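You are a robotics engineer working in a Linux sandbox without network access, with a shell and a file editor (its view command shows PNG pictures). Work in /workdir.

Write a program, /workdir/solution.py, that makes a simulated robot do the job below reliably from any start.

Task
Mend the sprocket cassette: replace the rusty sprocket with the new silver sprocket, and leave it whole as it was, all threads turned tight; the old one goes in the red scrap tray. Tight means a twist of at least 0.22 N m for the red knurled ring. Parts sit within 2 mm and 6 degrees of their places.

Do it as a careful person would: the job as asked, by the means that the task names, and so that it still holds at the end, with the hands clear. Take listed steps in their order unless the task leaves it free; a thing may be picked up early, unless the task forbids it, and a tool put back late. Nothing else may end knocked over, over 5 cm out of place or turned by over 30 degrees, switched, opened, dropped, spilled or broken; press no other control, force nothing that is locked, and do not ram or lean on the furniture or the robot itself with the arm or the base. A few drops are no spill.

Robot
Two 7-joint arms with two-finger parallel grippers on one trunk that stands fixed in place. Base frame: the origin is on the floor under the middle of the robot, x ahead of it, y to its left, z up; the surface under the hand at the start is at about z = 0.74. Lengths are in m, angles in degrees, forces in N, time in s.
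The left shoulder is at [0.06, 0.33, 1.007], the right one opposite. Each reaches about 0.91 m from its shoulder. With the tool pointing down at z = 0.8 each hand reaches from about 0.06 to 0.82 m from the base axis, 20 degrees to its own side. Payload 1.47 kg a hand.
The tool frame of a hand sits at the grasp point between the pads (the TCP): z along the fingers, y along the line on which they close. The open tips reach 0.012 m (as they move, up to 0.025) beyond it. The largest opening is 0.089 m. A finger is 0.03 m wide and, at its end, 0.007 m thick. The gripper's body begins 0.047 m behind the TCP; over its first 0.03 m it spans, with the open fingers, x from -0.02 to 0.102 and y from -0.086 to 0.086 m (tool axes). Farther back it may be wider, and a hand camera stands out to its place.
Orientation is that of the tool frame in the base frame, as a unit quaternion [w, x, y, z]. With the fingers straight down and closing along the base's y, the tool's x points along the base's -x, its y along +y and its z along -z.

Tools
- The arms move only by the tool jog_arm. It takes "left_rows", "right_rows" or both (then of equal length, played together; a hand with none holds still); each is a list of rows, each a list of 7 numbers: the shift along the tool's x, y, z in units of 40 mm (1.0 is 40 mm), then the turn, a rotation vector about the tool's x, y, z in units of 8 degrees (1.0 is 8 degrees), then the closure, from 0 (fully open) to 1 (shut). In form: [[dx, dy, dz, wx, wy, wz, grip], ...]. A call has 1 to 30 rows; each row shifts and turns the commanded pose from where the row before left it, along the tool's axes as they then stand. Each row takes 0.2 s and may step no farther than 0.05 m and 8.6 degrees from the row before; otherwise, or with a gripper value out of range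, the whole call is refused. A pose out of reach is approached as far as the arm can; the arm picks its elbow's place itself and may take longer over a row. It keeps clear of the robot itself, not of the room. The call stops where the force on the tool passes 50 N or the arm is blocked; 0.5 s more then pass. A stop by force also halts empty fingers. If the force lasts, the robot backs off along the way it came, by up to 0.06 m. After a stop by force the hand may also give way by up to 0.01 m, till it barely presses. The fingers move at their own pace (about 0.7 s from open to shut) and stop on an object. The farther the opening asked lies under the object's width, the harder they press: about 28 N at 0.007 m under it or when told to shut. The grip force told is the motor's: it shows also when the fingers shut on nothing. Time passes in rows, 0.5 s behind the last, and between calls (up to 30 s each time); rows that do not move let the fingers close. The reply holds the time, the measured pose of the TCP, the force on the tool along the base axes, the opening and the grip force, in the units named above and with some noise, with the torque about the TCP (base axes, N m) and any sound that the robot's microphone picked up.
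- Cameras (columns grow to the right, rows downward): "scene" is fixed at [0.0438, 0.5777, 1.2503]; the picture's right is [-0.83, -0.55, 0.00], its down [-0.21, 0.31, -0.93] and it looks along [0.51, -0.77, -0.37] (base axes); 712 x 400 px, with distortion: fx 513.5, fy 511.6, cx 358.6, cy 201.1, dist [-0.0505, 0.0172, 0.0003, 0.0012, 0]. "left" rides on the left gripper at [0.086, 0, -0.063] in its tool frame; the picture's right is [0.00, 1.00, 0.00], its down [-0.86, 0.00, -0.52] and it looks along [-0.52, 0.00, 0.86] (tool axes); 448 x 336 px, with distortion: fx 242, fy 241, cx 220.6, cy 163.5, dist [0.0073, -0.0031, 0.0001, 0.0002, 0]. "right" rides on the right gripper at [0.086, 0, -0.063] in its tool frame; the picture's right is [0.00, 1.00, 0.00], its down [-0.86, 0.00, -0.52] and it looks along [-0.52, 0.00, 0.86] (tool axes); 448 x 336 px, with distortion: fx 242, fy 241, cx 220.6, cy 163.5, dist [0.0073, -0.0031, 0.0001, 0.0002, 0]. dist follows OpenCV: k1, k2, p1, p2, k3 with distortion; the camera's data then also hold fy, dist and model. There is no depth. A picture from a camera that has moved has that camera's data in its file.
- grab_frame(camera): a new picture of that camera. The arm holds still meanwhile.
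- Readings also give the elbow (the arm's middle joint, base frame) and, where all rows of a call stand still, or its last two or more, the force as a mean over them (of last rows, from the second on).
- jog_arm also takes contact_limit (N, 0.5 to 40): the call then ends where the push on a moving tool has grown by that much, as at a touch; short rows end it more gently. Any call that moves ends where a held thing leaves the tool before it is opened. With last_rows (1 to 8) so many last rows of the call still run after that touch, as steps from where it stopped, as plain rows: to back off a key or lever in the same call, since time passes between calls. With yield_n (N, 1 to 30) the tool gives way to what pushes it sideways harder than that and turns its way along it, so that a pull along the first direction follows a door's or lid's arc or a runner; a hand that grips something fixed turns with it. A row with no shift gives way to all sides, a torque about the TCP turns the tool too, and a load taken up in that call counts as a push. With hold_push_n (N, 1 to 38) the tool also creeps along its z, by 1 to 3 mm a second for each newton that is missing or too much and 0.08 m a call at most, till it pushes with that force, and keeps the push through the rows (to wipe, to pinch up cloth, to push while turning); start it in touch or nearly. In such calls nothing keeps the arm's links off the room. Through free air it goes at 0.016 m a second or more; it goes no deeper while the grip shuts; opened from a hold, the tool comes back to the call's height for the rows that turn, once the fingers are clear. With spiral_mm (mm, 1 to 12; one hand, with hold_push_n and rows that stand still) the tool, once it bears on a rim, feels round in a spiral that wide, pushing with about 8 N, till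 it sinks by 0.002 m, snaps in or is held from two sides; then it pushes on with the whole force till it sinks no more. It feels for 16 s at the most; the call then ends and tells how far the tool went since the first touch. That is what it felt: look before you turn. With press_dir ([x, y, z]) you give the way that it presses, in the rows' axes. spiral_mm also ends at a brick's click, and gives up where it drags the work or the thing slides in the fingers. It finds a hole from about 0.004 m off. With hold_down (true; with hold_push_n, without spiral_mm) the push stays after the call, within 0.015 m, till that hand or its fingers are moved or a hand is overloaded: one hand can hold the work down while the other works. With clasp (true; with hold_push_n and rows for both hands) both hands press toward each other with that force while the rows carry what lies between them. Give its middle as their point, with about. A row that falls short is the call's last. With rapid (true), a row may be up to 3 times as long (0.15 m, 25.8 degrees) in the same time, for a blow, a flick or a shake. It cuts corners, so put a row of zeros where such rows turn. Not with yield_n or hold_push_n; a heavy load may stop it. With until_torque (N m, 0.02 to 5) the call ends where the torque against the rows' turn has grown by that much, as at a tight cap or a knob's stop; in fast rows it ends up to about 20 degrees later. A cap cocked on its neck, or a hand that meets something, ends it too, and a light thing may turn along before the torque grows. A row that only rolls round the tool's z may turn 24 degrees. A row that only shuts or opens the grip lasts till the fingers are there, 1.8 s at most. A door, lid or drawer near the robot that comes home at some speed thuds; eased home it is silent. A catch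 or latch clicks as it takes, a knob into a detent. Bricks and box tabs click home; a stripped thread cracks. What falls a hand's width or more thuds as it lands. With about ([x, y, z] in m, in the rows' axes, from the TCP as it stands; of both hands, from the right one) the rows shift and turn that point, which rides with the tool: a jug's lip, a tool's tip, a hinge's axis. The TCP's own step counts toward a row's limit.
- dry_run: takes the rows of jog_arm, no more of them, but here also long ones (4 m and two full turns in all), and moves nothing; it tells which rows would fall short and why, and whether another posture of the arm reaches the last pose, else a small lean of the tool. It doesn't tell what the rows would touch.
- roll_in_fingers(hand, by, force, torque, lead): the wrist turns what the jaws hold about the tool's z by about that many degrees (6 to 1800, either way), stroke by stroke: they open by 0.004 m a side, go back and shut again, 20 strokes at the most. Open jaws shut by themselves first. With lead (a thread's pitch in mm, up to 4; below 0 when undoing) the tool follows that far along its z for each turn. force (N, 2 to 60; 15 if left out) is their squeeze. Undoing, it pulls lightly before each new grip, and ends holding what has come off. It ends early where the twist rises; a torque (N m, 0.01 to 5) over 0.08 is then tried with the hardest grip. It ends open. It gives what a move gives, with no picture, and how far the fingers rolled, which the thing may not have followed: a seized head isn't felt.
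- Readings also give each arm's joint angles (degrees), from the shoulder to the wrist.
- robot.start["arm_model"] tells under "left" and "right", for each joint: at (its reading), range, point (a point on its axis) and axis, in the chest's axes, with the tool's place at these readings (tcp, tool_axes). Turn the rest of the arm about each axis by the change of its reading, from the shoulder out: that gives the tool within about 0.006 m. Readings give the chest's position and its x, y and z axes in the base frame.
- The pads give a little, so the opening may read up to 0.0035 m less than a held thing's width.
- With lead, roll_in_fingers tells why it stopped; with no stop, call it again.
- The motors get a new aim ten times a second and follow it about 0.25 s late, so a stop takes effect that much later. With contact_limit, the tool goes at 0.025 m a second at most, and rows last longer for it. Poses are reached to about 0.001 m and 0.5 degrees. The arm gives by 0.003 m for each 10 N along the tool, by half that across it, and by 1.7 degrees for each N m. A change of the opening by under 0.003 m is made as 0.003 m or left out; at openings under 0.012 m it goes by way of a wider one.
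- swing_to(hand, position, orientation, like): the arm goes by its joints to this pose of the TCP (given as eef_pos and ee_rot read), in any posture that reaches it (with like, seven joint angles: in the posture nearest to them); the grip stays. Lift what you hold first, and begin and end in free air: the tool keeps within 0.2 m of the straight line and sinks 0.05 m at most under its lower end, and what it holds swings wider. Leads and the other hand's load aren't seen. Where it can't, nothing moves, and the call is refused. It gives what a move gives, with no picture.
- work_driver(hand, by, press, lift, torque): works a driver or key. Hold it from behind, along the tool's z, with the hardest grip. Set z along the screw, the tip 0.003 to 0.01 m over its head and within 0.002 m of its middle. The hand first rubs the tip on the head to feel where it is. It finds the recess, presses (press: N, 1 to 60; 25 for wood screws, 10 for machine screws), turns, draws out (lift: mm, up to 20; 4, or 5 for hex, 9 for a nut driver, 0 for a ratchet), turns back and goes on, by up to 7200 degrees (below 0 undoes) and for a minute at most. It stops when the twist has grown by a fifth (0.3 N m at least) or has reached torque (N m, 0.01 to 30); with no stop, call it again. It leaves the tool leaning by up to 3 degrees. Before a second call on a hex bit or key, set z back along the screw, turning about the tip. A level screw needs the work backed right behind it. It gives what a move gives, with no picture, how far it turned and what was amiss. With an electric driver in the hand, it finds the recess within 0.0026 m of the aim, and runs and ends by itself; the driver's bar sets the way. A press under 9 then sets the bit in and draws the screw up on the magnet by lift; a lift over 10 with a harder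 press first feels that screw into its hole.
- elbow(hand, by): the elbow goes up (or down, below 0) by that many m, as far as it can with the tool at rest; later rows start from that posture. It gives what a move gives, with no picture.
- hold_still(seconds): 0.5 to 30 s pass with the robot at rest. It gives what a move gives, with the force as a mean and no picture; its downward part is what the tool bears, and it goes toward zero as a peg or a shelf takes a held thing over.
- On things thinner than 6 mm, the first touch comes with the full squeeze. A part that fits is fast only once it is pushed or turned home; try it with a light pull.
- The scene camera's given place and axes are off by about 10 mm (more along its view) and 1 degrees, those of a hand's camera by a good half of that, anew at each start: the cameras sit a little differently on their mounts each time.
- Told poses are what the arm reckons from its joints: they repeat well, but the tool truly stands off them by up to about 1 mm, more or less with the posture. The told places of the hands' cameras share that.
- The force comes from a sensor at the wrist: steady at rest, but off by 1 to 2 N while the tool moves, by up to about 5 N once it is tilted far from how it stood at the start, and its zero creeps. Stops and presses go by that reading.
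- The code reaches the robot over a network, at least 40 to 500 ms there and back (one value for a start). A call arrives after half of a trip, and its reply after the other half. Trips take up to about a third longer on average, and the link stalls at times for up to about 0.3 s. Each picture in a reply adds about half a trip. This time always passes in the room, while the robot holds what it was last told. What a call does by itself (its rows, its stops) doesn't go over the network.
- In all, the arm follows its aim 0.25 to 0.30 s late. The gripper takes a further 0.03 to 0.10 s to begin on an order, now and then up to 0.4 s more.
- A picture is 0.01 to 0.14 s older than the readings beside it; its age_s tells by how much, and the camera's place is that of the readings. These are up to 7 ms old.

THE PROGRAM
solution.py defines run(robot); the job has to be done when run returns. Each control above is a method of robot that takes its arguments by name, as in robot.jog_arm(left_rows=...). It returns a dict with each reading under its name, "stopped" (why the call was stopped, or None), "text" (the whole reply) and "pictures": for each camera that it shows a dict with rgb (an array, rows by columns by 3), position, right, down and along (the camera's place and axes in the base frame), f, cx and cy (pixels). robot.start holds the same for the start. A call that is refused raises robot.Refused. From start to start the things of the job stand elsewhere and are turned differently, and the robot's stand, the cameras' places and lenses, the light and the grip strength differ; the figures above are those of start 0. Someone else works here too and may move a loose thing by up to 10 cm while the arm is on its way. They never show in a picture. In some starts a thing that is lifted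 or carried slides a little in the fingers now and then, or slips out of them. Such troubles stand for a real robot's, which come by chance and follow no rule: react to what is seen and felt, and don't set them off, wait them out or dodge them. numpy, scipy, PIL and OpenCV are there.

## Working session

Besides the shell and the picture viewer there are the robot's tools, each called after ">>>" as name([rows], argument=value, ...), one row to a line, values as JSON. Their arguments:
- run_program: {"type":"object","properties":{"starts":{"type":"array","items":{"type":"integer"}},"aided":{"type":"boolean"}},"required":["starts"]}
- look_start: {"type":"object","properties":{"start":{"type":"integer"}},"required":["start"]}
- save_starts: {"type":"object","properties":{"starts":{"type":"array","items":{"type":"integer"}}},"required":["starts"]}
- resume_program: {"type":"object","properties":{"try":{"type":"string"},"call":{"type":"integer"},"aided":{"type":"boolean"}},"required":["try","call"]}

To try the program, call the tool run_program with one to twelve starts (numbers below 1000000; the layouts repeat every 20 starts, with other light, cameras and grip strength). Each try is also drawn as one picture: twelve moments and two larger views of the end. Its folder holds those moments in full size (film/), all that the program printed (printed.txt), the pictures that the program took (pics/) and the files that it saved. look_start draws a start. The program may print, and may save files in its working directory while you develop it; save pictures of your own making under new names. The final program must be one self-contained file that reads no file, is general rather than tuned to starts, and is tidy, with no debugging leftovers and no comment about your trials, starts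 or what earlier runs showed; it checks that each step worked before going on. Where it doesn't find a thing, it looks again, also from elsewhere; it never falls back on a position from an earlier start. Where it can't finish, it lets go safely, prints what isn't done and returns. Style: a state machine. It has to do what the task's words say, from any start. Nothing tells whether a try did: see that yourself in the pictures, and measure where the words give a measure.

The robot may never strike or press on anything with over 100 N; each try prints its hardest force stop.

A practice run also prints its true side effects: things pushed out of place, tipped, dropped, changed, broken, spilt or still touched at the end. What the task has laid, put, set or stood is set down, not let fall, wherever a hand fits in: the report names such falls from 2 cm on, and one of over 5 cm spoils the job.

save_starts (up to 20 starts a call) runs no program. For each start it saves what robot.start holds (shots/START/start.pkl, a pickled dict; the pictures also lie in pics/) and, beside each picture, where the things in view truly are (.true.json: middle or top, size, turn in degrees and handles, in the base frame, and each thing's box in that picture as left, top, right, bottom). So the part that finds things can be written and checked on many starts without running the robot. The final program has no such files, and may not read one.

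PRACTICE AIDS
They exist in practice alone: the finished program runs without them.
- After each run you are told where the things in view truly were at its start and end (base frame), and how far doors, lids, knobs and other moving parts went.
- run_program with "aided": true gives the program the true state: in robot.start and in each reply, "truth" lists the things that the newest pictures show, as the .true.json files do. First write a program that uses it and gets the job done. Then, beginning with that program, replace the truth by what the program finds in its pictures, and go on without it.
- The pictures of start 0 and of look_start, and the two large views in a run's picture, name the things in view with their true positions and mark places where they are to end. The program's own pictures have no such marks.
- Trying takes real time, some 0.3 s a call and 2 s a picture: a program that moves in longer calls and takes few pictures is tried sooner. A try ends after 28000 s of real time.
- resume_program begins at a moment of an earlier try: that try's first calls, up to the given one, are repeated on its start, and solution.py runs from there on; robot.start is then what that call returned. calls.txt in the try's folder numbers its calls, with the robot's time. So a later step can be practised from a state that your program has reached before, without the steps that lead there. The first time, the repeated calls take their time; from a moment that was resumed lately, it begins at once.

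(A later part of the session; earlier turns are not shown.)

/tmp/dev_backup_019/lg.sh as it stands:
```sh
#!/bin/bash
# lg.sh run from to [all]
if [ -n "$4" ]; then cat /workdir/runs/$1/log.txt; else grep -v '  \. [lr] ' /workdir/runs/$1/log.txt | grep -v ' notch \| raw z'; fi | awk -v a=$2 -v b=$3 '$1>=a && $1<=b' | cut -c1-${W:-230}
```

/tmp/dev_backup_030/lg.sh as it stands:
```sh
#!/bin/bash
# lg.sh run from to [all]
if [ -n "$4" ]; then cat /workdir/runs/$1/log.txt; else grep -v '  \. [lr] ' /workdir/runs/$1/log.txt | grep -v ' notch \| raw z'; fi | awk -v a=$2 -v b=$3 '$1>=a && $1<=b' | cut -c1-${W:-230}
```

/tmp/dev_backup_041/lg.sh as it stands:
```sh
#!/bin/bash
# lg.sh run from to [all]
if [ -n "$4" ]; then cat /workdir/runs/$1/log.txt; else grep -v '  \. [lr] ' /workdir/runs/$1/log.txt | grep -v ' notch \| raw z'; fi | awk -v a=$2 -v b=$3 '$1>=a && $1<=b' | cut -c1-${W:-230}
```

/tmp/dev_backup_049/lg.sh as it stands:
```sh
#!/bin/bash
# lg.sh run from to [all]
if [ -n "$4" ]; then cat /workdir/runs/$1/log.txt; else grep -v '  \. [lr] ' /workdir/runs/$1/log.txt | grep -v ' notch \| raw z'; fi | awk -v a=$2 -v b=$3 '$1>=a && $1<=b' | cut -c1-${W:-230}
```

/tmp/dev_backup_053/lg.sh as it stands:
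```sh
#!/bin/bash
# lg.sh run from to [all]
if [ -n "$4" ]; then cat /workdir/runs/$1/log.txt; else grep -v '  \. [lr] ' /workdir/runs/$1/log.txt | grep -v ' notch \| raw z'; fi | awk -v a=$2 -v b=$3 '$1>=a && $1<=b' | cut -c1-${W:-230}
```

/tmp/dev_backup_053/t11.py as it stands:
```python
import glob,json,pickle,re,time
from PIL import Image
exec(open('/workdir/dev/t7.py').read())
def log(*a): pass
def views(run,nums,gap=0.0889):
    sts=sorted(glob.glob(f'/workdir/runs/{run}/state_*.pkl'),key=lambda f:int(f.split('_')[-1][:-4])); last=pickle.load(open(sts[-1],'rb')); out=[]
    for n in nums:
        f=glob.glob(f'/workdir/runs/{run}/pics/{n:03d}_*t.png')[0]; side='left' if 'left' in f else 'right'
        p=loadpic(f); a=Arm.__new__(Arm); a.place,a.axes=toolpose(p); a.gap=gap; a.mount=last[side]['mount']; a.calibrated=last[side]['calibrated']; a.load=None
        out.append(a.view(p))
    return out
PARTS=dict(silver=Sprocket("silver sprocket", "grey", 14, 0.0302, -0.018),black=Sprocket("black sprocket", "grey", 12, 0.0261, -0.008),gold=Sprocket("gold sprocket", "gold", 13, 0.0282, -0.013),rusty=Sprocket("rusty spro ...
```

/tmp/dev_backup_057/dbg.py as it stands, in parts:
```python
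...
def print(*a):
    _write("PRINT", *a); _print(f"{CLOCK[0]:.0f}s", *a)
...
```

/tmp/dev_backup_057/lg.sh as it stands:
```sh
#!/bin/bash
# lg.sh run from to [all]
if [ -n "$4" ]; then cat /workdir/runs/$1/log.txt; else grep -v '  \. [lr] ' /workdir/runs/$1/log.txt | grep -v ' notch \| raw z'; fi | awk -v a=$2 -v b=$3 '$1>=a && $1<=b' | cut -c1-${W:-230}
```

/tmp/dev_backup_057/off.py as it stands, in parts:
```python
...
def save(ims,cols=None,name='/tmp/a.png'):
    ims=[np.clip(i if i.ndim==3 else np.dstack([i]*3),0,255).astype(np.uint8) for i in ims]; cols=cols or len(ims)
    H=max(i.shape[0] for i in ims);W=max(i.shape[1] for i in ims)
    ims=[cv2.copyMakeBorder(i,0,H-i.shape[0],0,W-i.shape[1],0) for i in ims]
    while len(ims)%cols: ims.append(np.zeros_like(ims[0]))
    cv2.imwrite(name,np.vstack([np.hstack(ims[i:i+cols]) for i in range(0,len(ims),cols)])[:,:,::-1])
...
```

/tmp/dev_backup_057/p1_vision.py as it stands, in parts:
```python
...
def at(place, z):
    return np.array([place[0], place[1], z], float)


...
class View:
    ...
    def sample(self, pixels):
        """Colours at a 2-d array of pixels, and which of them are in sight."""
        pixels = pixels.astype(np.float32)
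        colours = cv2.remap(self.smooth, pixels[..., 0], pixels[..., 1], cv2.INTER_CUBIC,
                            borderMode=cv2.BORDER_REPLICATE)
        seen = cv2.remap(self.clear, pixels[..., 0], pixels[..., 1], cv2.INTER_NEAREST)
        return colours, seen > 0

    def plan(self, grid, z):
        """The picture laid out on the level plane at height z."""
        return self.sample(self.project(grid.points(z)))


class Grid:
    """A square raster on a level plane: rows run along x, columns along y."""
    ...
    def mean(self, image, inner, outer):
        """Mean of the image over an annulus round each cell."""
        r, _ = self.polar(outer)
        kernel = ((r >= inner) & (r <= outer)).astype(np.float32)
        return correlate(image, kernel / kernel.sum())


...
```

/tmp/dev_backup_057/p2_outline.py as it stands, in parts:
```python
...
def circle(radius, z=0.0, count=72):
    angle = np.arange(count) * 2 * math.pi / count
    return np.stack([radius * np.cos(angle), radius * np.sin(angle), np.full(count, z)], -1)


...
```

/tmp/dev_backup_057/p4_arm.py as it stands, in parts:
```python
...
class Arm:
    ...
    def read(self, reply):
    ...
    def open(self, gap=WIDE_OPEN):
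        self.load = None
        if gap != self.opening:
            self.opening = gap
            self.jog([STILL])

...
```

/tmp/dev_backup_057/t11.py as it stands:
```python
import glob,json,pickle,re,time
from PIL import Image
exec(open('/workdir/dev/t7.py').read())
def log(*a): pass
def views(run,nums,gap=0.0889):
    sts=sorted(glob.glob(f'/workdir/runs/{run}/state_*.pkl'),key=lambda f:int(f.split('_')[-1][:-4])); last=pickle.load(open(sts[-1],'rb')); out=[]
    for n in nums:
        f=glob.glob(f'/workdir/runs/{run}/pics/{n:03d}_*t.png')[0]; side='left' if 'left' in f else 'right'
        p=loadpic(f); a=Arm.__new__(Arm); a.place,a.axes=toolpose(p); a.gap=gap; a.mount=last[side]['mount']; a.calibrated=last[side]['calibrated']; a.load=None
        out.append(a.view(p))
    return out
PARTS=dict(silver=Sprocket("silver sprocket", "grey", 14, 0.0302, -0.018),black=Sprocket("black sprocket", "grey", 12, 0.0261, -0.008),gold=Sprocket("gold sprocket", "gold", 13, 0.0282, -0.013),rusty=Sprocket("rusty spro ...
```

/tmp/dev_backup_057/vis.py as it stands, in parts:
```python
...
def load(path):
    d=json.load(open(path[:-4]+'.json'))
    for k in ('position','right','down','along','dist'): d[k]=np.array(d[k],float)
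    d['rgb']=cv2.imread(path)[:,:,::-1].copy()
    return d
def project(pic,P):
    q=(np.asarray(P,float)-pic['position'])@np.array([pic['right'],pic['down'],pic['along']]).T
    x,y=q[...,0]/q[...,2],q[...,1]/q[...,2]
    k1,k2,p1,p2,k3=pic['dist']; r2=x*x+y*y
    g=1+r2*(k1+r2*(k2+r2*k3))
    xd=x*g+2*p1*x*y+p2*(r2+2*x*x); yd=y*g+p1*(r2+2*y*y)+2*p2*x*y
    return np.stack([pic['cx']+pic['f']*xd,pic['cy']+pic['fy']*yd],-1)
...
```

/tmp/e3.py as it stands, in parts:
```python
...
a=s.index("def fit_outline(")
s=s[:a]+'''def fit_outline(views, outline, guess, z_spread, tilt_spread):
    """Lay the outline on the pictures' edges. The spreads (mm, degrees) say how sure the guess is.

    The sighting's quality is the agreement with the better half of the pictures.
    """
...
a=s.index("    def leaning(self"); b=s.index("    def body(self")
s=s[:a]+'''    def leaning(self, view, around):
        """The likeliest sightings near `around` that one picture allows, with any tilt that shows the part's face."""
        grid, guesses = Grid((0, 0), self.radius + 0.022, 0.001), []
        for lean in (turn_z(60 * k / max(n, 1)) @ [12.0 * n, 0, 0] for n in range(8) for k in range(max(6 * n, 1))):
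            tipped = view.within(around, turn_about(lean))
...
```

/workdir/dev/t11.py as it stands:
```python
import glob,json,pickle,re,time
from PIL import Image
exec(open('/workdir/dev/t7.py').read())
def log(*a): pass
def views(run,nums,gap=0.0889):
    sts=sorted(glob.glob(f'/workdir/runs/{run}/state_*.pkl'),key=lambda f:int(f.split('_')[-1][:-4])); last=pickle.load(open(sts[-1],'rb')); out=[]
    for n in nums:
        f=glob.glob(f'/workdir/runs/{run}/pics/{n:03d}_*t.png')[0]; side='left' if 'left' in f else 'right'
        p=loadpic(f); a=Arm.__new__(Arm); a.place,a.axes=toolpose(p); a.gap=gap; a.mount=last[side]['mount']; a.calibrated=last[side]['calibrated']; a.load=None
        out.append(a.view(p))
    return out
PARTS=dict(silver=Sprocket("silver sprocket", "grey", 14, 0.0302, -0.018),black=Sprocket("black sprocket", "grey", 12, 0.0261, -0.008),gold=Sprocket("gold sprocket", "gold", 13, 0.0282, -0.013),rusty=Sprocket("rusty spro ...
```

>>> run_program(starts=[150,151,152,153,154,155,156,157,158,159,160,161])

```text
start 150: the program ran to its end; ended at 672 s after 432 calls; force stops 0; side effects: none; picture: runs/058_start150/film.png
truly, at the start (base frame, m): new silver sprocket middle [0.6, 0.127, 0.766], turned -100.0 degrees; gold sprocket middle [0.63, -0.02, 0.879], turned -90.0 degrees; black sprocket middle [0.63, -0.02, 0.884], turned -90.0 degrees; red knurled ring middle [0.63, -0.02, 0.888], turned -90.0 degrees; rusty sprocket middle [0.63, -0.02, 0.874], turned -90.0 degrees; scrap tray top [0.667, -0.208, 0.744], turned -80.0 degrees; red scrap tray middle [0.667, -0.208, 0.752], turned -80.0 degrees
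truly, at the end (base frame, m): new silver sprocket middle [0.63, -0.02, 0.874], turned -90.0 degrees; gold sprocket middle [0.63, -0.02, 0.879], turned -90.0 degrees; black sprocket middle [0.63, -0.02, 0.884], turned -90.0 degrees; red knurled ring middle [0.63, -0.02, 0.888], turned -74.0 degrees; rusty sprocket middle [0.666, -0.207, 0.746], turned -65.0 degrees; scrap tray top [0.667, -0.208, 0.744], turned -80.0 degrees
157s the red ring slipped out of the fingers
672s The cassette is mended and the rusty sprocket lies in the scrap tray.

start 151: the program ran to its end; ended at 631 s after 401 calls; force stops 0; side effects: none; picture: runs/058_start151/film.png
truly, at the start (base frame, m): new silver sprocket middle [0.518, 0.093, 0.766], turned -127.0 degrees; gold sprocket middle [0.68, -0.02, 0.879], turned -90.0 degrees; black sprocket middle [0.68, -0.02, 0.884], turned -90.0 degrees; red knurled ring middle [0.68, -0.02, 0.888], turned -90.0 degrees; rusty sprocket middle [0.68, -0.02, 0.874], turned -90.0 degrees; scrap tray top [0.563, -0.119, 0.744], turned -85.0 degrees
truly, at the end (base frame, m): new silver sprocket middle [0.68, -0.02, 0.874], turned -90.0 degrees; gold sprocket middle [0.68, -0.02, 0.879], turned -90.0 degrees; black sprocket middle [0.68, -0.02, 0.884], turned 150.0 degrees; red knurled ring middle [0.68, -0.02, 0.888], turned -175.0 degrees; rusty sprocket middle [0.565, -0.118, 0.746], turned -55.0 degrees; scrap tray top [0.563, -0.119, 0.744], turned -85.0 degrees
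289s the silver sprocket has slid in the fingers
402s the black sprocket slipped out of the fingers
631s The cassette is mended and the rusty sprocket lies in the scrap tray.

start 152: the program ran to its end; ended at 624 s after 400 calls; force stops 0; side effects: none; picture: runs/058_start152/film.png
truly, at the start (base frame, m): new silver sprocket middle [0.576, 0.108, 0.766], turned -75.0 degrees; gold sprocket middle [0.63, -0.02, 0.879], turned -90.0 degrees; black sprocket middle [0.63, -0.02, 0.884], turned -90.0 degrees; red knurled ring middle [0.63, -0.02, 0.888], turned -90.0 degrees; rusty sprocket middle [0.63, -0.02, 0.874], turned -90.0 degrees; scrap tray top [0.671, -0.222, 0.744], turned -78.0 degrees; sprocket board middle [0.593, 0.191, 0.754], turned -75.0 degrees
truly, at the end (base frame, m): new silver sprocket middle [0.63, -0.019, 0.874], turned -90.0 degrees; gold sprocket middle [0.63, -0.019, 0.879], turned -90.0 degrees; black sprocket middle [0.63, -0.02, 0.884], turned 150.0 degrees; red knurled ring middle [0.63, -0.02, 0.888], turned -81.0 degrees; rusty sprocket middle [0.67, -0.222, 0.746], turned -66.0 degrees; scrap tray top [0.671, -0.222, 0.744], turned -78.0 degrees
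186s the black sprocket slipped out of the fingers
589s the ring is not tight yet
624s The cassette is mended and the rusty sprocket lies in the scrap tray.

start 153: the program ran to its end; ended at 616 s after 351 calls; force stops 0; side effects: none; picture: runs/058_start153/film.png
truly, at the start (base frame, m): new silver sprocket middle [0.419, 0.074, 0.766], turned -113.0 degrees; gold sprocket middle [0.58, -0.02, 0.879], turned -90.0 degrees; black sprocket middle [0.58, -0.02, 0.884], turned -90.0 degrees; red knurled ring middle [0.58, -0.02, 0.888], turned -90.0 degrees; rusty sprocket middle [0.58, -0.02, 0.874], turned -90.0 degrees; scrap tray top [0.562, -0.241, 0.744], turned -119.0 degrees; sprocket board middle [0.484, 0.128, 0.754], turned -113.0 degrees; red scrap tray middle [0.562, -0.241, 0.752], turned -119.0 degrees
truly, at the end (base frame, m): new silver sprocket middle [0.58, -0.02, 0.874], turned -90.0 degrees; gold sprocket middle [0.58, -0.02, 0.879], turned -90.0 degrees; black sprocket middle [0.58, -0.02, 0.884], turned -90.0 degrees; red knurled ring middle [0.58, -0.02, 0.888], turned -160.0 degrees; rusty sprocket middle [0.56, -0.242, 0.746], turned -89.0 degrees; scrap tray top [0.562, -0.241, 0.744], turned -119.0 degrees; red peg cap middle [0.555, 0.42, 0.763], turned -90.0 degrees; red peg cap middle [0.555, 0.368, 0.763], turned -90.0 degrees
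616s The cassette is mended and the rusty sprocket lies in the scrap tray.

start 154: the program ran to its end; ended at 808 s after 455 calls; force stops 0; side effects: none; picture: runs/058_start154/film.png
truly, at the start (base frame, m): new silver sprocket middle [0.403, 0.174, 0.766], turned -97.0 degrees; gold sprocket middle [0.48, 0.03, 0.879], turned -90.0 degrees; black sprocket middle [0.48, 0.03, 0.884], turned -90.0 degrees; red knurled ring middle [0.48, 0.03, 0.888], turned -90.0 degrees; rusty sprocket middle [0.48, 0.03, 0.874], turned -90.0 degrees; scrap tray top [0.489, -0.172, 0.744], turned -97.0 degrees; sprocket board middle [0.45, 0.245, 0.754], turned -97.0 degrees; cassette leaflet middle [0.704, 0.035, 0.873], turned -80.0 degrees; red peg cap middle [0.455, 0.418, 0.763], turned -90.0 degrees; brass striker ring middle [0.501, 0.418, 0.763], turned -90.0 degrees
truly, at the end (base frame, m): new silver sprocket middle [0.48, 0.03, 0.874], turned -90.0 degrees; gold sprocket middle [0.48, 0.03, 0.879], turned -90.0 degrees; black sprocket middle [0.48, 0.03, 0.884], turned -90.0 degrees; red knurled ring middle [0.48, 0.03, 0.888], turned -180.0 degrees; rusty sprocket middle [0.487, -0.172, 0.746], turned -121.0 degrees; scrap tray top [0.489, -0.172, 0.744], turned -97.0 degrees; sprocket board middle [0.45, 0.245, 0.754], turned -97.0 degrees; dome board middle [0.517, 0.444, 0.752], turned -90.0 degrees
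179s the red ring slipped out of the fingers
494s the black sprocket slipped out of the fingers
590s the red ring lies askew on the hub
808s The cassette is mended and the rusty sprocket lies in the scrap tray.

start 155: the program ran to its end; ended at 835 s after 464 calls; force stops 0; side effects: none; picture: runs/058_start155/film.png
truly, at the start (base frame, m): new silver sprocket middle [0.528, 0.18, 0.766], turned -100.0 degrees; gold sprocket middle [0.58, 0.03, 0.879], turned -90.0 degrees; black sprocket middle [0.58, 0.03, 0.884], turned -90.0 degrees; red knurled ring middle [0.58, 0.03, 0.888], turned -90.0 degrees; rusty sprocket middle [0.58, 0.03, 0.874], turned -90.0 degrees; scrap tray top [0.484, -0.158, 0.744], turned -66.0 degrees; red scrap tray middle [0.484, -0.158, 0.752], turned -66.0 degrees; sprocket board middle [0.578, 0.248, 0.754], turned -100.0 degrees
truly, at the end (base frame, m): new silver sprocket middle [0.58, 0.03, 0.874], turned -90.0 degrees; gold sprocket middle [0.58, 0.03, 0.879], turned -90.0 degrees; black sprocket middle [0.58, 0.03, 0.884], turned -90.0 degrees; red knurled ring middle [0.58, 0.03, 0.888], turned 128.0 degrees; rusty sprocket middle [0.484, -0.159, 0.746], turned -113.0 degrees; scrap tray top [0.484, -0.158, 0.744], turned -66.0 degrees
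365s the gold sprocket slipped out of the fingers
507s the red ring slipped out of the fingers
835s The cassette is mended and the rusty sprocket lies in the scrap tray.

start 156: the program ran to its end; ended at 709 s after 425 calls; force stops 0; side effects: none; picture: runs/058_start156/film.png
truly, at the start (base frame, m): new silver sprocket middle [0.63, 0.215, 0.766], turned -78.0 degrees; gold sprocket middle [0.68, 0.08, 0.879], turned -90.0 degrees; black sprocket middle [0.68, 0.08, 0.884], turned -90.0 degrees; red knurled ring middle [0.68, 0.08, 0.888], turned -90.0 degrees; rusty sprocket middle [0.68, 0.08, 0.874], turned -90.0 degrees; scrap tray top [0.692, -0.122, 0.744], turned -95.0 degrees; sprocket board middle [0.652, 0.297, 0.754], turned -78.0 degrees
truly, at the end (base frame, m): new silver sprocket middle [0.68, 0.08, 0.874], turned -90.0 degrees; gold sprocket middle [0.68, 0.08, 0.879], turned -90.0 degrees; black sprocket middle [0.68, 0.08, 0.884], turned -90.0 degrees; red knurled ring middle [0.68, 0.08, 0.888], turned -9.0 degrees; rusty sprocket middle [0.691, -0.121, 0.746], turned -99.0 degrees; scrap tray top [0.692, -0.122, 0.744], turned -95.0 degrees
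306s the rusty sprocket is not where it was
709s The cassette is mended and the rusty sprocket lies in the scrap tray.

start 157: the program ran to its end; ended at 625 s after 348 calls; force stops 0; side effects: none; picture: runs/058_start157/film.png
truly, at the start (base frame, m): new silver sprocket middle [0.396, 0.207, 0.766], turned -78.0 degrees; gold sprocket middle [0.48, 0.08, 0.879], turned -90.0 degrees; black sprocket middle [0.48, 0.08, 0.884], turned -90.0 degrees; red knurled ring middle [0.48, 0.08, 0.888], turned -90.0 degrees; rusty sprocket middle [0.48, 0.08, 0.874], turned -90.0 degrees; scrap tray top [0.485, -0.144, 0.744], turned -86.0 degrees; red scrap tray middle [0.485, -0.144, 0.752], turned -86.0 degrees; sprocket board middle [0.418, 0.289, 0.754], turned -78.0 degrees
truly, at the end (base frame, m): new silver sprocket middle [0.48, 0.08, 0.874], turned -90.0 degrees; gold sprocket middle [0.48, 0.08, 0.879], turned -90.0 degrees; black sprocket middle [0.48, 0.08, 0.884], turned -90.0 degrees; red knurled ring middle [0.48, 0.08, 0.888], turned -11.0 degrees; rusty sprocket middle [0.484, -0.145, 0.746], turned -115.0 degrees; scrap tray top [0.485, -0.144, 0.744], turned -86.0 degrees; sprocket board middle [0.418, 0.289, 0.754], turned -78.0 degrees; dome board middle [0.517, 0.494, 0.752], turned -90.0 degrees
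625s The cassette is mended and the rusty sprocket lies in the scrap tray.

start 158: the program ran to its end; ended at 811 s after 437 calls; force stops 0; side effects: none; picture: runs/058_start158/film.png
truly, at the start (base frame, m): new silver sprocket middle [0.569, 0.181, 0.766], turned -71.0 degrees; gold sprocket middle [0.63, 0.08, 0.879], turned -90.0 degrees; black sprocket middle [0.63, 0.08, 0.884], turned -90.0 degrees; red knurled ring middle [0.63, 0.08, 0.888], turned -90.0 degrees; rusty sprocket middle [0.63, 0.08, 0.874], turned -90.0 degrees; scrap tray top [0.666, -0.111, 0.744], turned -73.0 degrees; red scrap tray middle [0.666, -0.111, 0.752], turned -73.0 degrees
truly, at the end (base frame, m): new silver sprocket middle [0.63, 0.08, 0.874], turned -90.0 degrees; gold sprocket middle [0.63, 0.08, 0.879], turned -90.0 degrees; black sprocket middle [0.63, 0.08, 0.884], turned -90.0 degrees; red knurled ring middle [0.63, 0.08, 0.888], turned -96.0 degrees; rusty sprocket middle [0.665, -0.112, 0.746], turned -96.0 degrees; scrap tray top [0.666, -0.111, 0.744], turned -73.0 degrees
169s the red ring slipped out of the fingers
810s The cassette is mended and the rusty sprocket lies in the scrap tray.

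start 159: the program ran to its end; ended at 555 s after 336 calls; force stops 0; side effects: none; picture: runs/058_start159/film.png
truly, at the start (base frame, m): new silver sprocket middle [0.439, 0.056, 0.766], turned -82.0 degrees; gold sprocket middle [0.53, -0.07, 0.879], turned -90.0 degrees; black sprocket middle [0.53, -0.07, 0.884], turned -90.0 degrees; red knurled ring middle [0.53, -0.07, 0.888], turned -90.0 degrees; rusty sprocket middle [0.53, -0.07, 0.874], turned -90.0 degrees; scrap tray top [0.546, -0.23, 0.744], turned -84.0 degrees; sprocket board middle [0.467, 0.136, 0.754], turned -82.0 degrees; red scrap tray middle [0.546, -0.23, 0.752], turned -84.0 degrees; red peg cap middle [0.505, 0.318, 0.763], turned -90.0 degrees; brass striker ring middle [0.551, 0.318, 0.763], turned -90.0 degrees
truly, at the end (base frame, m): new silver sprocket middle [0.53, -0.069, 0.874], turned -90.0 degrees; gold sprocket middle [0.53, -0.069, 0.879], turned -90.0 degrees; black sprocket middle [0.53, -0.07, 0.884], turned -90.0 degrees; red knurled ring middle [0.53, -0.07, 0.888], turned 168.0 degrees; rusty sprocket middle [0.548, -0.23, 0.746], turned -75.0 degrees; scrap tray top [0.546, -0.23, 0.744], turned -84.0 degrees; red peg cap middle [0.505, 0.37, 0.763], turned -90.0 degrees; red peg cap middle [0.505, 0.318, 0.763], turned -90.0 degrees; brass striker ring middle [0.551, 0.37, 0.763], turned -90.0 degrees; brass striker ring middle [0.551, 0.318, 0.763], turned -90.0 degrees
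555s The cassette is mended and the rusty sprocket lies in the scrap tray.

start 160: the program ran to its end; ended at 514 s after 344 calls; force stops 0; side effects: none; picture: runs/058_start160/film.png
truly, at the start (base frame, m): new silver sprocket middle [0.504, 0.053, 0.766], turned -73.0 degrees; gold sprocket middle [0.53, -0.07, 0.879], turned -90.0 degrees; black sprocket middle [0.53, -0.07, 0.884], turned -90.0 degrees; red knurled ring middle [0.53, -0.07, 0.888], turned -90.0 degrees; rusty sprocket middle [0.53, -0.07, 0.874], turned -90.0 degrees; scrap tray top [0.445, -0.216, 0.744], turned -64.0 degrees; sprocket board middle [0.518, 0.137, 0.754], turned -73.0 degrees; red peg cap middle [0.505, 0.318, 0.763], turned -90.0 degrees; brass striker ring middle [0.551, 0.318, 0.763], turned -90.0 degrees; red scrap tray middle [0.445, -0.216, 0.752], turned -64.0 degrees; red peg cap middle [0.505, 0.37, 0.763], turned -90.0 degrees
truly, at the end (base frame, m): new silver sprocket middle [0.53, -0.07, 0.874], turned -90.0 degrees; gold sprocket middle [0.53, -0.07, 0.879], turned -90.0 degrees; black sprocket middle [0.53, -0.07, 0.884], turned -90.0 degrees; red knurled ring middle [0.53, -0.07, 0.888], turned 147.0 degrees; rusty sprocket middle [0.446, -0.216, 0.746], turned -69.0 degrees; scrap tray top [0.445, -0.216, 0.744], turned -64.0 degrees; red peg cap middle [0.505, 0.37, 0.763], turned -90.0 degrees; red peg cap middle [0.505, 0.318, 0.763], turned -90.0 degrees; brass striker ring middle [0.551, 0.37, 0.763], turned -90.0 degrees; red scrap tray middle [0.445, -0.216, 0.752], turned -64.0 degrees; brass striker ring middle [0.551, 0.318, 0.763], turned -90.0 degrees
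514s The cassette is mended and the rusty sprocket lies in the scrap tray.

start 161: the program ran to its end; ended at 973 s after 500 calls; force stops 0; side effects: none; picture: runs/058_start161/film.png
truly, at the start (base frame, m): new silver sprocket middle [0.611, 0.237, 0.766], turned -91.0 degrees; gold sprocket middle [0.68, 0.08, 0.879], turned -90.0 degrees; black sprocket middle [0.68, 0.08, 0.884], turned -90.0 degrees; red knurled ring middle [0.68, 0.08, 0.888], turned -90.0 degrees; rusty sprocket middle [0.68, 0.08, 0.874], turned -90.0 degrees; scrap tray top [0.572, -0.088, 0.744], turned -89.0 degrees; red scrap tray middle [0.572, -0.088, 0.752], turned -89.0 degrees
truly, at the end (base frame, m): new silver sprocket middle [0.68, 0.08, 0.874], turned -90.0 degrees; gold sprocket middle [0.68, 0.08, 0.879], turned -90.0 degrees; black sprocket middle [0.484, 0.048, 0.742], turned -90.0 degrees; red knurled ring middle [0.536, 0.123, 0.746], turned -176.0 degrees; rusty sprocket middle [0.571, -0.088, 0.746], turned -138.0 degrees; scrap tray top [0.572, -0.088, 0.744], turned -89.0 degrees
338s the silver sprocket is not where it was
388s the silver sprocket has slid in the fingers
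411s the silver sprocket is not where it was
462s the silver sprocket has slid in the fingers
488s the silver sprocket is not where it was
540s the silver sprocket has slid in the fingers
664s the black sprocket is not where it was
777s the black sprocket is not in sight
869s the black sprocket is not in sight
967s the black sprocket is not in sight
973s Not done: the black sprocket is not on the hub; the red ring is not on the hub; the ring is not tightened.
```

```bash
cd /workdir; grep -h 'slipped out' runs/021_*/printed.txt runs/038_*/printed.txt | sort | tr '\n' ';'; echo; for a in "150 157" "154 179" "158 169" "155 507"; do set -- $a; W=150 dev/lg.sh 058_start$1 $(($2-9)) $(($2+0)).5 all | grep -v ' notch\| raw z\|PIC\|HEARD' | sed 's/ J \[[^]]*\]//' | tail -6; echo; done
```

```text
180s the red ring slipped out of the fingers;217s the red ring slipped out of the fingers;228s the rusty sprocket slipped out of the fingers;258s the gold sprocket slipped out of the fingers;310s the silver sprocket slipped out of the fingers;376s the black sprocket slipped out of the fingers;404s the red ring slipped out of the fingers;404s the silver sprocket slipped out of the fingers;
 154.9       . r #92 4 [517.60 -120.20 864.90] -276.16 off [-0.2 -0.3 -0.7] F [-0.4 -0.2 -0.1] T [0.02 -0.05 -0.01] gap 39
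 154.9    in hand red ring offset [-0.3888 0.4898 12.99] deep -0.2385 moved [-0.6154 -0.1103 0.038] 0.0029 tilt 0.2463 q 0.7804 at [0.5172 -0.1198 0.8
 154.9    spot [0.5178 -0.1199] seen 0.9324 not bare 0.
 156.8       . r #95 6 [517.50 -119.70 784.20] -276.32 off [-0.3 0.2 -0.7] F [-0.4 0. 0.3] T [-0.01 -0.07 0.] gap 27.10 0.
 156.8 PRINT the red ring slipped out of the fingers
 156.8 STATE note_loss red ring #95

 173.7    in hand red ring offset [-1.82 0.0842 12.93] deep -0.8643 moved [0.0533 -0.5411 0.1513] 0.0186 tilt 0.3658 q 0.9303 at [0.368 -0.0713 0.8513
 173.7    spot [0.3674 -0.0699] seen 0.9625 not bare 0.
 177.2       . l #93 6 [367.60 -69.60 784.00] 270.49 off [0.2 0.3 -0.5] F [0.3 0. 0.] T [0.01 0.04 0.01] gap 38.70 27.70  
 179.4       . l #94 14 [368.30 -70.30 777.20] 270.40 off [0.9 -0.4 20.70] F [-0.3 0.2 1.90] T [0.09 -0.01 0.01] gap 27.50 0.
 179.4 PRINT the red ring slipped out of the fingers
 179.4 STATE note_loss red ring #94

 162.4       . l #86 2 [630.70 80.70 947.60] 291.03 off [0.5 0.6 1.00] F [-0.3 0. 0.1] T [0. -0.04 -0.01] gap 40.00 24.90  
 162.4    in hand red ring offset [-1.38 -0.7484 13.03] deep 0.4281 moved [0.4042 -1.22 1.12] -0.0095 tilt 0.3197 q 0.7408 at [0.6304 0.0792 0.9346]
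 162.4 STATE lay_down red ring #87
 169.1       . l #88 27 [518.90 -19.30 943.20] 83.84 off [0.7 0.6 1.60] F [-0.6 -0.3 0.] T [0.06 -0.1 -0.02] gap 32.40 2.40 
 169.1 PRINT the red ring slipped out of the fingers
 169.1 STATE note_loss red ring #88

 501.6    take [0.0394 0.008 0. 0.] deep -0.0159
 502.9       . l #288 1 [444.60 93.90 769.00] 3.55 off [0.8 0.2 0.2] F [0. 0.1 0.1] T [-0.01 0. 0.01] gap 39.60 28.20  
 505.0       . l #289 6 [444.10 93.10 780.50] 3.44 off [0.3 -0.6 -0.3] F [-0.1 0.3 -0.3] T [-0.04 -0.02 0.01] gap 39.60 28
 506.6       . l #290 5 [444.10 92.80 858.40] 3.55 off [0.3 -0.9 -0.4] F [-0.1 0.4 -0.2] T [-0.07 -0.01 0.01] gap 27.50 0. 
 506.6 PRINT the red ring slipped out of the fingers
 506.6 STATE note_loss red ring #290
```

```bash
cd /workdir; W=175 dev/lg.sh 058_start161 0 780 | grep -v 'PIC [0-9]* *$\| notch\|twisted\|touch\|lowered\| take \|aim err\|STATE lay\| spot \| put ' | awk '$1<40 || $1>325' | cut -c1-175 | head -70
```

```text
   0.0 STATE find_cassette  #0
   6.3    guess [0.6775 0.072] ring [0.6807 0.0773 0.8977] 0.6971
   6.3 STATE measure_cassette  #4
  23.8    calibrated [0.346 -0.1391 -0.0364 2.28 -2.76 2.66 0.2428 0.6393] 12 [1.70 0.9 0.2 0.7 0.5 0.9 0.6 0.4 0.3 0.4 1.00 1.00]
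  38.3    calibrated [0.3463 -0.139 -0.0365 2.28 -2.48 2.19 0.2416 0.6394] 12 [1.70 0.9 0.2 0.7 0.5 0.9 0.6 0.4 0.3 0.4 1.00 1.00]
  38.3    hub [680.01 80.20] top 895.15 phase -0.2651
  38.3 STATE survey  #26
 329.1    scrapped 1.65 1.00
 329.1 STATE fetch silver sprocket #175
 338.2 PRINT the silver sprocket is not where it was
 338.2 STATE fetch silver sprocket #180
 355.2    leaning [[0.9955 0.6142 2] [0.9955 0.5941 2] [0.9955 0.621 2] [0.9932 0.5817 2] [0.9932 0.606 2] [0.9932 0.6067 2]]
 355.2    lead [0.6114 0.237 0.7696] [[0.6107 0.2369 0.7697] 0.6142 0.9955]
 363.5    seen silver sprocket [610.68 236.93 769.71] 11.90 0. 0.9955 yaw 313.23 311.90 lean [0. 0.] room 0.0692 [0.06 0.004 0. 0.]
 379.7    in hand silver sprocket NOT SEEN
 379.7 STATE fit silver sprocket #205
 388.3    in hand silver sprocket NOT SEEN
 388.3 PRINT the silver sprocket has slid in the fingers
 393.4    in hand silver sprocket NOT SEEN
 403.6 STATE fetch silver sprocket #218
 410.8 PRINT the silver sprocket is not where it was
 410.8 STATE fetch silver sprocket #223
 426.5    leaning [[1.00 0.2537 3] [1.00 0.2528 3] [0.9978 0.2445 3] [0.9978 0.2768 3] [0.9978 0.2653 3] [0.9978 0.2834 3]]
 426.5    lead [0.4487 0.1439 0.7455] [[0.4488 0.144 0.7458] 0.2537 1.00]
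 434.9    seen silver sprocket [448.78 144.02 745.79] 17.14 0. 1.00 yaw 9.76 17.14 lean [0. 0.] room 0.1317 [0.06 0.004 0. 0.]
 452.1    in hand silver sprocket NOT SEEN
 452.1 STATE fit silver sprocket #248
 462.5    in hand silver sprocket NOT SEEN
 462.5 PRINT the silver sprocket has slid in the fingers
 471.0    in hand silver sprocket NOT SEEN
 480.9 STATE fetch silver sprocket #262
 488.0 PRINT the silver sprocket is not where it was
 488.0 STATE fetch silver sprocket #267
 504.0    leaning [[0.9978 0.3128 4] [0.9956 0.2828 4] [0.9956 0.2827 4] [0.9956 0.2907 4] [0.9956 0.2817 4] [0.9956 0.2861 4]]
 504.0    lead [0.4477 0.1443 0.7455] [[0.4473 0.1448 0.7458] 0.3128 0.9978]
 512.2    seen silver sprocket [447.29 144.81 745.81] 14.24 0. 0.9978 yaw 9.64 14.24 lean [0. 0.] room 0.1372 [0.06 0.004 0. 0.]
 529.5    in hand silver sprocket NOT SEEN
 529.5 STATE fit silver sprocket #292
 540.4    in hand silver sprocket NOT SEEN
 540.4 PRINT the silver sprocket has slid in the fingers
 549.6    in hand silver sprocket NOT SEEN
 559.5 STATE fetch silver sprocket #306
 566.7    seen silver sprocket [448.24 144.33 745.66] 13.75 0. 1.00 yaw 297.33 293.75 lean [0. 0.] room 0.1105 [0.06 0.004 0. 0.]
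 584.0    in hand silver sprocket NOT SEEN
 584.0 STATE fit silver sprocket #321
 589.9    in hand silver sprocket offset [-0.7842 0.0625 17.71] deep 0.0248 moved [-0.4623 0.1763 0.0217] -0.036 tilt 0.173 q 0.9907 at [0.6784 0.0794 0.9275]
 597.4 STATE check_seat silver sprocket #327
 608.1    seated silver sprocket [[0.0866 -0.361 0.1484] 0.2394 0.8467]
 608.1 STATE fetch gold sprocket #335
 618.5    seen gold sprocket [509.11 213.09 744.59] -86.21 0. 0.9014 yaw 20.51 33.79 lean [0. 0.] room 0.075 [0.056 0.004 0. 0.]
 636.1    in hand gold sprocket offset [-0.8452 -0.0042 17.60] deep 0.4735 moved [0.2933 0.7134 0.4735] -0.2118 tilt 2.97 q 0.8594 at [0.5092 0.2141 0.8356]
 636.1 STATE fit gold sprocket #350
 641.0    in hand gold sprocket offset [-1.53 0.3493 17.03] deep 1.04 moved [0.4172 0.6496 0.5687] -0.1297 tilt 3.08 q 0.9029 at [0.6813 0.082 0.9264]
 648.2 STATE check_seat gold sprocket #356
 658.6    seated gold sprocket [[0.4257 0.6823 -0.5456] 0.4441 0.8988]
 658.6 STATE fetch black sprocket #364
 663.8 PRINT the black sprocket is not where it was
 663.8 STATE fetch black sprocket #367
 679.5    leaning [[0.985 0.2568 0] [0.9849 0.243 0] [0.9849 0.2407 0] [0.9847 0.2577 0] [0.9847 0.2532 0] [0.9847 0.264 0]]
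 679.5    lead [0.4841 0.0481 0.7455] None
 695.0    from afar None
 699.6    from afar None
 704.7    from afar None
 711.0    from afar None
 716.2    from afar None
 721.3    from afar None
 727.5    from afar None
 733.7    from afar None
 738.6    from afar None
 744.8    from afar None
```

```bash
cd /workdir; cat dev/t7.py | head -12; ls shots | wc -l; ls shots | tr '\n' ' '; ls runs/058_start161/pics | grep png | tr '\n' ' ' | cut -c1-900; python3 - <<'EOF'
import glob
from PIL import Image
fs=sorted(glob.glob('/workdir/runs/058_start161/pics/*left.png'))
n=len(fs)
sel=[fs[i] for i in (3,8,24,31,-38,-39)]
W=Image.new('RGB',(448*3,672))
for i,f in enumerate(sel): W.paste(Image.open(f).convert('RGB'),(448*(i%3),336*(i//3)))
W.save('/tmp/a.png')
EOF
```

```text
exec(open('/workdir/solution.py').read()); exec(open('/workdir/dev/off.py').read())
import re
def log(*a): _print(*[_fmt(x) for x in a])
def views_of(run):
    fs=[f for f in sorted(glob.glob(f'runs/{run}/pics/*.png')) if '000_' not in f][1:7]; out=[]
    side='left' if 'left' in fs[0] else 'right'
    for f in fs:
        p=loadpic(f); a=Arm.__new__(Arm); a.place,a.axes=toolpose(p); a.gap=0.0889; a.mount=np.zeros(6); a.calibrated=False; a.load=None
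        out.append(a.view(p))
    return out
ring=Ring(); big=Sprocket("largest sprocket", "grey", 24, 0.0502, -0.0373)
20
0 1 10 11 12 13 14 15 16 17 18 19 2 3 4 5 6 7 8 9 000_left.png 000_right.png 000_scene.png 005_left.png 007_left.png 010_left.png 013_left.png 017_left.png 020_left.png 023_left.png 039_left.png 041_left.png 045_left.png 047_left.png 050_left.png 053_left.png 056_left.png 127_left.png 130_left.png 131_left.png 154_left.png 158_left.png 159_left.png 179_left.png 182_left.png 183_left.png 200_left.png 202_left.png 204_left.png 211_left.png 216_left.png 222_left.png 225_left.png 228_left.png 231_left.png 234_left.png 243_left.png 249_left.png 252_left.png 253_left.png 263_left.png 267_left.png 270_left.png 273_left.png 277_left.png 279_left.png 290_left.png 294_left.png 299_left.png 300_left.png 310_left.png 314_left.png 318_left.png 321_left.png 324_left.png 326_left.png 337_left.png 341_left.png 346_left.png 347_left.png 357_left.png 368_left.png 371_left.png 382_left.png 388_left.png 398_left.png 401_left.png 413_left.png 416_left.png 4
```

View /tmp/a.png

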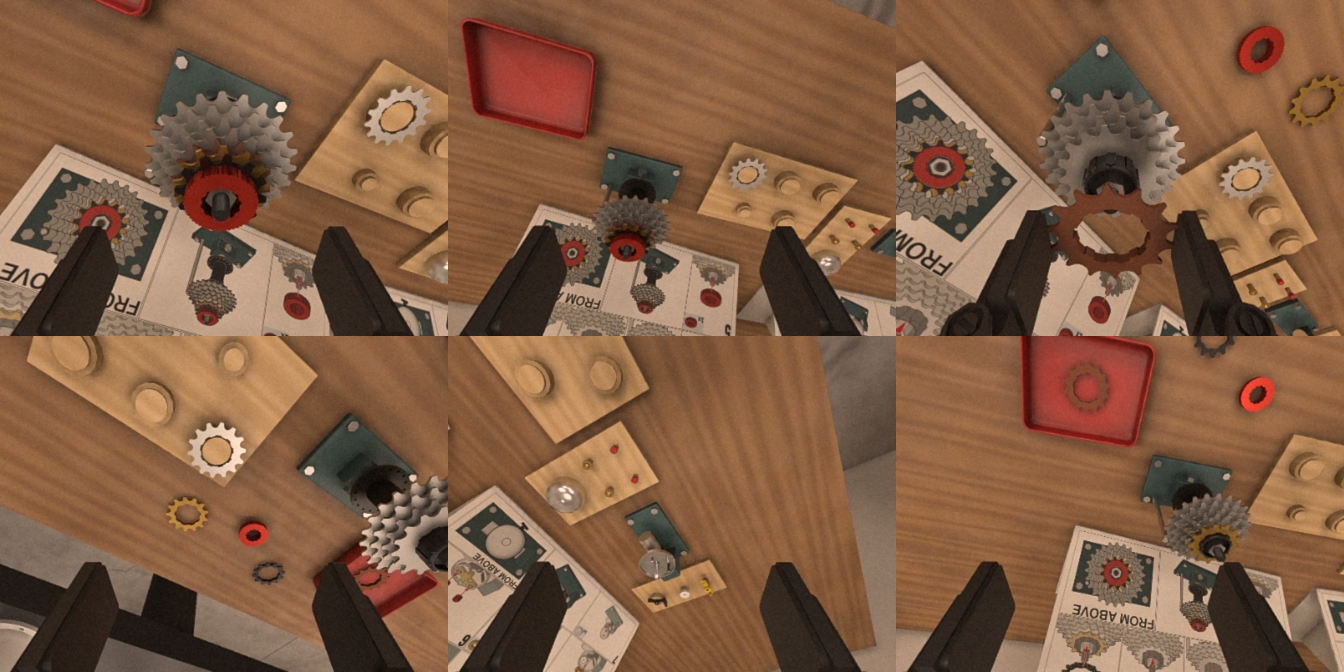

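```bash
cd /workdir; cat dev/off.py; cat > dev/t12.py <<'EOF'
import glob,os,sys,pickle,json
exec(open('/workdir/dev/t11.py').read())
rows=[];done=set()
for d in sorted(glob.glob('runs/0*_start*')):
    run=os.path.basename(d); st=int(run.split('start')[1])
    if st in done or int(run[:3])<14 or not glob.glob(d+'/state_*.pkl') or not os.path.exists(d+'/pics/000_left.png'): continue
    sts=sorted(glob.glob(d+'/state_*.pkl'),key=lambda f:int(f.split('_')[-1][:-4])); last=pickle.load(open(sts[-1],'rb'))
    if int(sts[0].split('_')[-1][:-4])>0 or last['job']['hub'] is None: continue
    done.add(st)
    hub,top=last['job']['hub'],last['job']['top']; side=['left','right'][last['job']['main'][1]]
    nums=[int(os.path.basename(f)[:3]) for f in sorted(glob.glob(d+f'/pics/*_{side}.png'),key=lambda f:int(os.path.basename(f).split('_')[0]))][:8]
    try: vs=views(run,nums)
    except Exception as e: print(run,e); continue
    def med(v,pts):
        c,s=v.sample(v.project(pts)[None]); return np.median(c[s],axis=0) if s.sum()>10 else np.full(3,np.nan)
    grey=np.nanmedian([med(v,np.vstack([circle(r) + at(hub,top-z) for r,z in ((.036,.026),(.040,.030))])) for v in vs[1:]],axis=0)
    ring=np.nanmedian([med(v,circle(.016)+at(hub,top)) for v in vs[1:]],axis=0)
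    v=vs[0]; fing=np.median(v.smooth[cv2.erode((v.clear==0).astype(np.uint8),np.ones((15,15)))>0],axis=0)
    fing2=np.median([np.median(v.smooth[cv2.erode((v.clear==0).astype(np.uint8),np.ones((15,15)))>0],axis=0) for v in vs[1:]],axis=0)
    g=Grid((0.5,0),0.2,0.004); rgb,seen=v.plan(g,.74); r_,g_,b_=np.moveaxis(np.log(rgb.clip(1)+4),-1,0)
    br=seen&(r_-g_>.12)&(r_-g_<.6)&(g_-b_>.12); wood=np.median(rgb[br],axis=0)
    rows.append((run,side,grey,ring,fing,fing2,wood,br.sum(),np.median(rgb[seen],axis=0)))
pickle.dump(rows,open('/tmp/cast.pkl','wb'))
def ch(c): return np.array([np.log(c[0]/c[1]),np.log(c[2]/c[1])])
G=np.array([ch(r[2]) for r in rows]); print(len(rows),'grey',G.mean(0),G.std(0),G.min(0),G.max(0))
for k,n in ((3,'ring'),(4,'fing0'),(5,'fing'),(6,'wood'),(8,'median')):
    X=np.array([ch(r[k]) for r in rows]); D=X-G; print(n,'mean',X.mean(0).round(3),'sd',X.std(0).round(3),'vs grey sd',D.std(0).round(3),'max',np.abs(D-D.mean(0)).max(0).round(3),'level',np.round([min(r[k][1] for r in rows),max(r[k][1] for r in rows)]))
print(min(r[7] for r in rows))
for r,x in sorted(zip(rows,G),key=lambda t:t[1][0]-t[1][1])[-3:]+sorted(zip(rows,G),key=lambda t:t[1][0]-t[1][1])[:3]: print(r[0],x.round(3),r[2].round(),r[6].round(),r[4].round())
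EOF
python3 dev/t12.py 2>&1 | grep -v Warn | tail -16
```

```text
import json,glob,pickle,sys,os
def loadpic(path):
    d=json.load(open(path[:-4]+'.json')); d['rgb']=cv2.imread(path)[:,:,::-1].copy(); return d
def runpics(d):
    info=json.load(open(d+'/info.json')); h=info['hand']
    return h,info['truth'],[loadpic(f) for f in sorted(glob.glob(d+f'/pics/*_{h}.png'))[1:]]
def save(ims,cols=None,name='/tmp/a.png'):
    ims=[np.clip(i if i.ndim==3 else np.dstack([i]*3),0,255).astype(np.uint8) for i in ims]; cols=cols or len(ims)
    H=max(i.shape[0] for i in ims);W=max(i.shape[1] for i in ims)
    ims=[cv2.copyMakeBorder(i,0,H-i.shape[0],0,W-i.shape[1],0) for i in ims]
    while len(ims)%cols: ims.append(np.zeros_like(ims[0]))
    cv2.imwrite(name,np.vstack([np.hstack(ims[i:i+cols]) for i in range(0,len(ims),cols)])[:,:,::-1])
np.set_printoptions(suppress=True,linewidth=200)
TOOTH=((0,0),(0.115,0),(0.145,0.0007),(0.235,0.0035),(0.315,0.00465),(0.4,0.0052),(0.5,0.0055))
def draw(v,o,s,box=70,k=4,reach=1.5):
    c=v.project(s.place); x0,y0=int(c[0]-box),int(c[1]-box)
    M=np.array([[k,0,-k*x0],[0,k,-k*y0]],float); im=cv2.warpAffine(v.rgb*(0.6+0.4*v.clear[...,None]).astype(np.float32),M,(2*box*k,2*box*k),flags=cv2.INTER_CUBIC).clip(0,255).astype(np.uint8)
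    e=Edges(v,o,s.place,s.axes,reach)
    for p in v.project(o.rim@s.axes.T+s.place): cv2.circle(im,(int((p[0]-x0)*k),int((p[1]-y0)*k)),1,(0,255,0),-1)
    for p,w in zip(e.pixels,e.weight): cv2.circle(im,(int((p[0]-x0)*k),int((p[1]-y0)*k)),1,(255,int(255*(1-w)),int(255*w)),-1)
    return im
def toolpose(p):
    A=np.array([p['right'],p['down'],p['along']]); N=np.array([[0,1,0],[-0.8554,0,-0.5180],[-0.5180,0,0.8554]])
    R=A.T@N; return np.array(p['position'])-R@[0.086,0,-0.063],R
0s 72 grey [ 0.14682455 -0.07122489] [0.05577598 0.03109677] [ 0.00855306 -0.15804902] [ 0.31193644 -0.00551694]
0s ring mean [ 1.254 -0.259] sd [0.045 0.041] vs grey sd [0.058 0.026] max [0.208 0.08 ] level [27. 51.]
0s fing0 mean [ 0.078 -0.094] sd [0.049 0.051] vs grey sd [0.054 0.044] max [0.166 0.239] level [ 25. 101.]
0s fing mean [ 0.111 -0.122] sd [0.05  0.045] vs grey sd [0.041 0.028] max [0.107 0.079] level [23. 50.]
0s wood mean [ 0.247 -0.305] sd [0.034 0.028] vs grey sd [0.045 0.028] max [0.116 0.093] level [ 72. 129.]
0s median mean [ 0.263 -0.288] sd [0.039 0.033] vs grey sd [0.046 0.029] max [0.124 0.105] level [ 70. 126.]
0s 4925
0s 021_start116 [ 0.26  -0.097] [118.  91.  83.] [131. 100.  73.] [47. 43. 37.]
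0s 014_start2 [ 0.256 -0.114] [90. 69. 62.] [97. 72. 50.] [28. 25. 22.]
0s 058_start161 [ 0.312 -0.158] [128.  94.  80.] [149. 100.  68.] [51. 40. 33.]
0s 038_start128 [ 0.009 -0.009] [103. 102. 101.] [121. 101.  80.] [40. 41. 42.]
0s 021_start103 [ 0.02  -0.023] [100.  98.  95.] [118.  93.  70.] [40. 37. 35.]
0s 047_start14 [ 0.034 -0.018] [105. 101.  99.] [102.  84.  64.] [34. 35. 33.]
```

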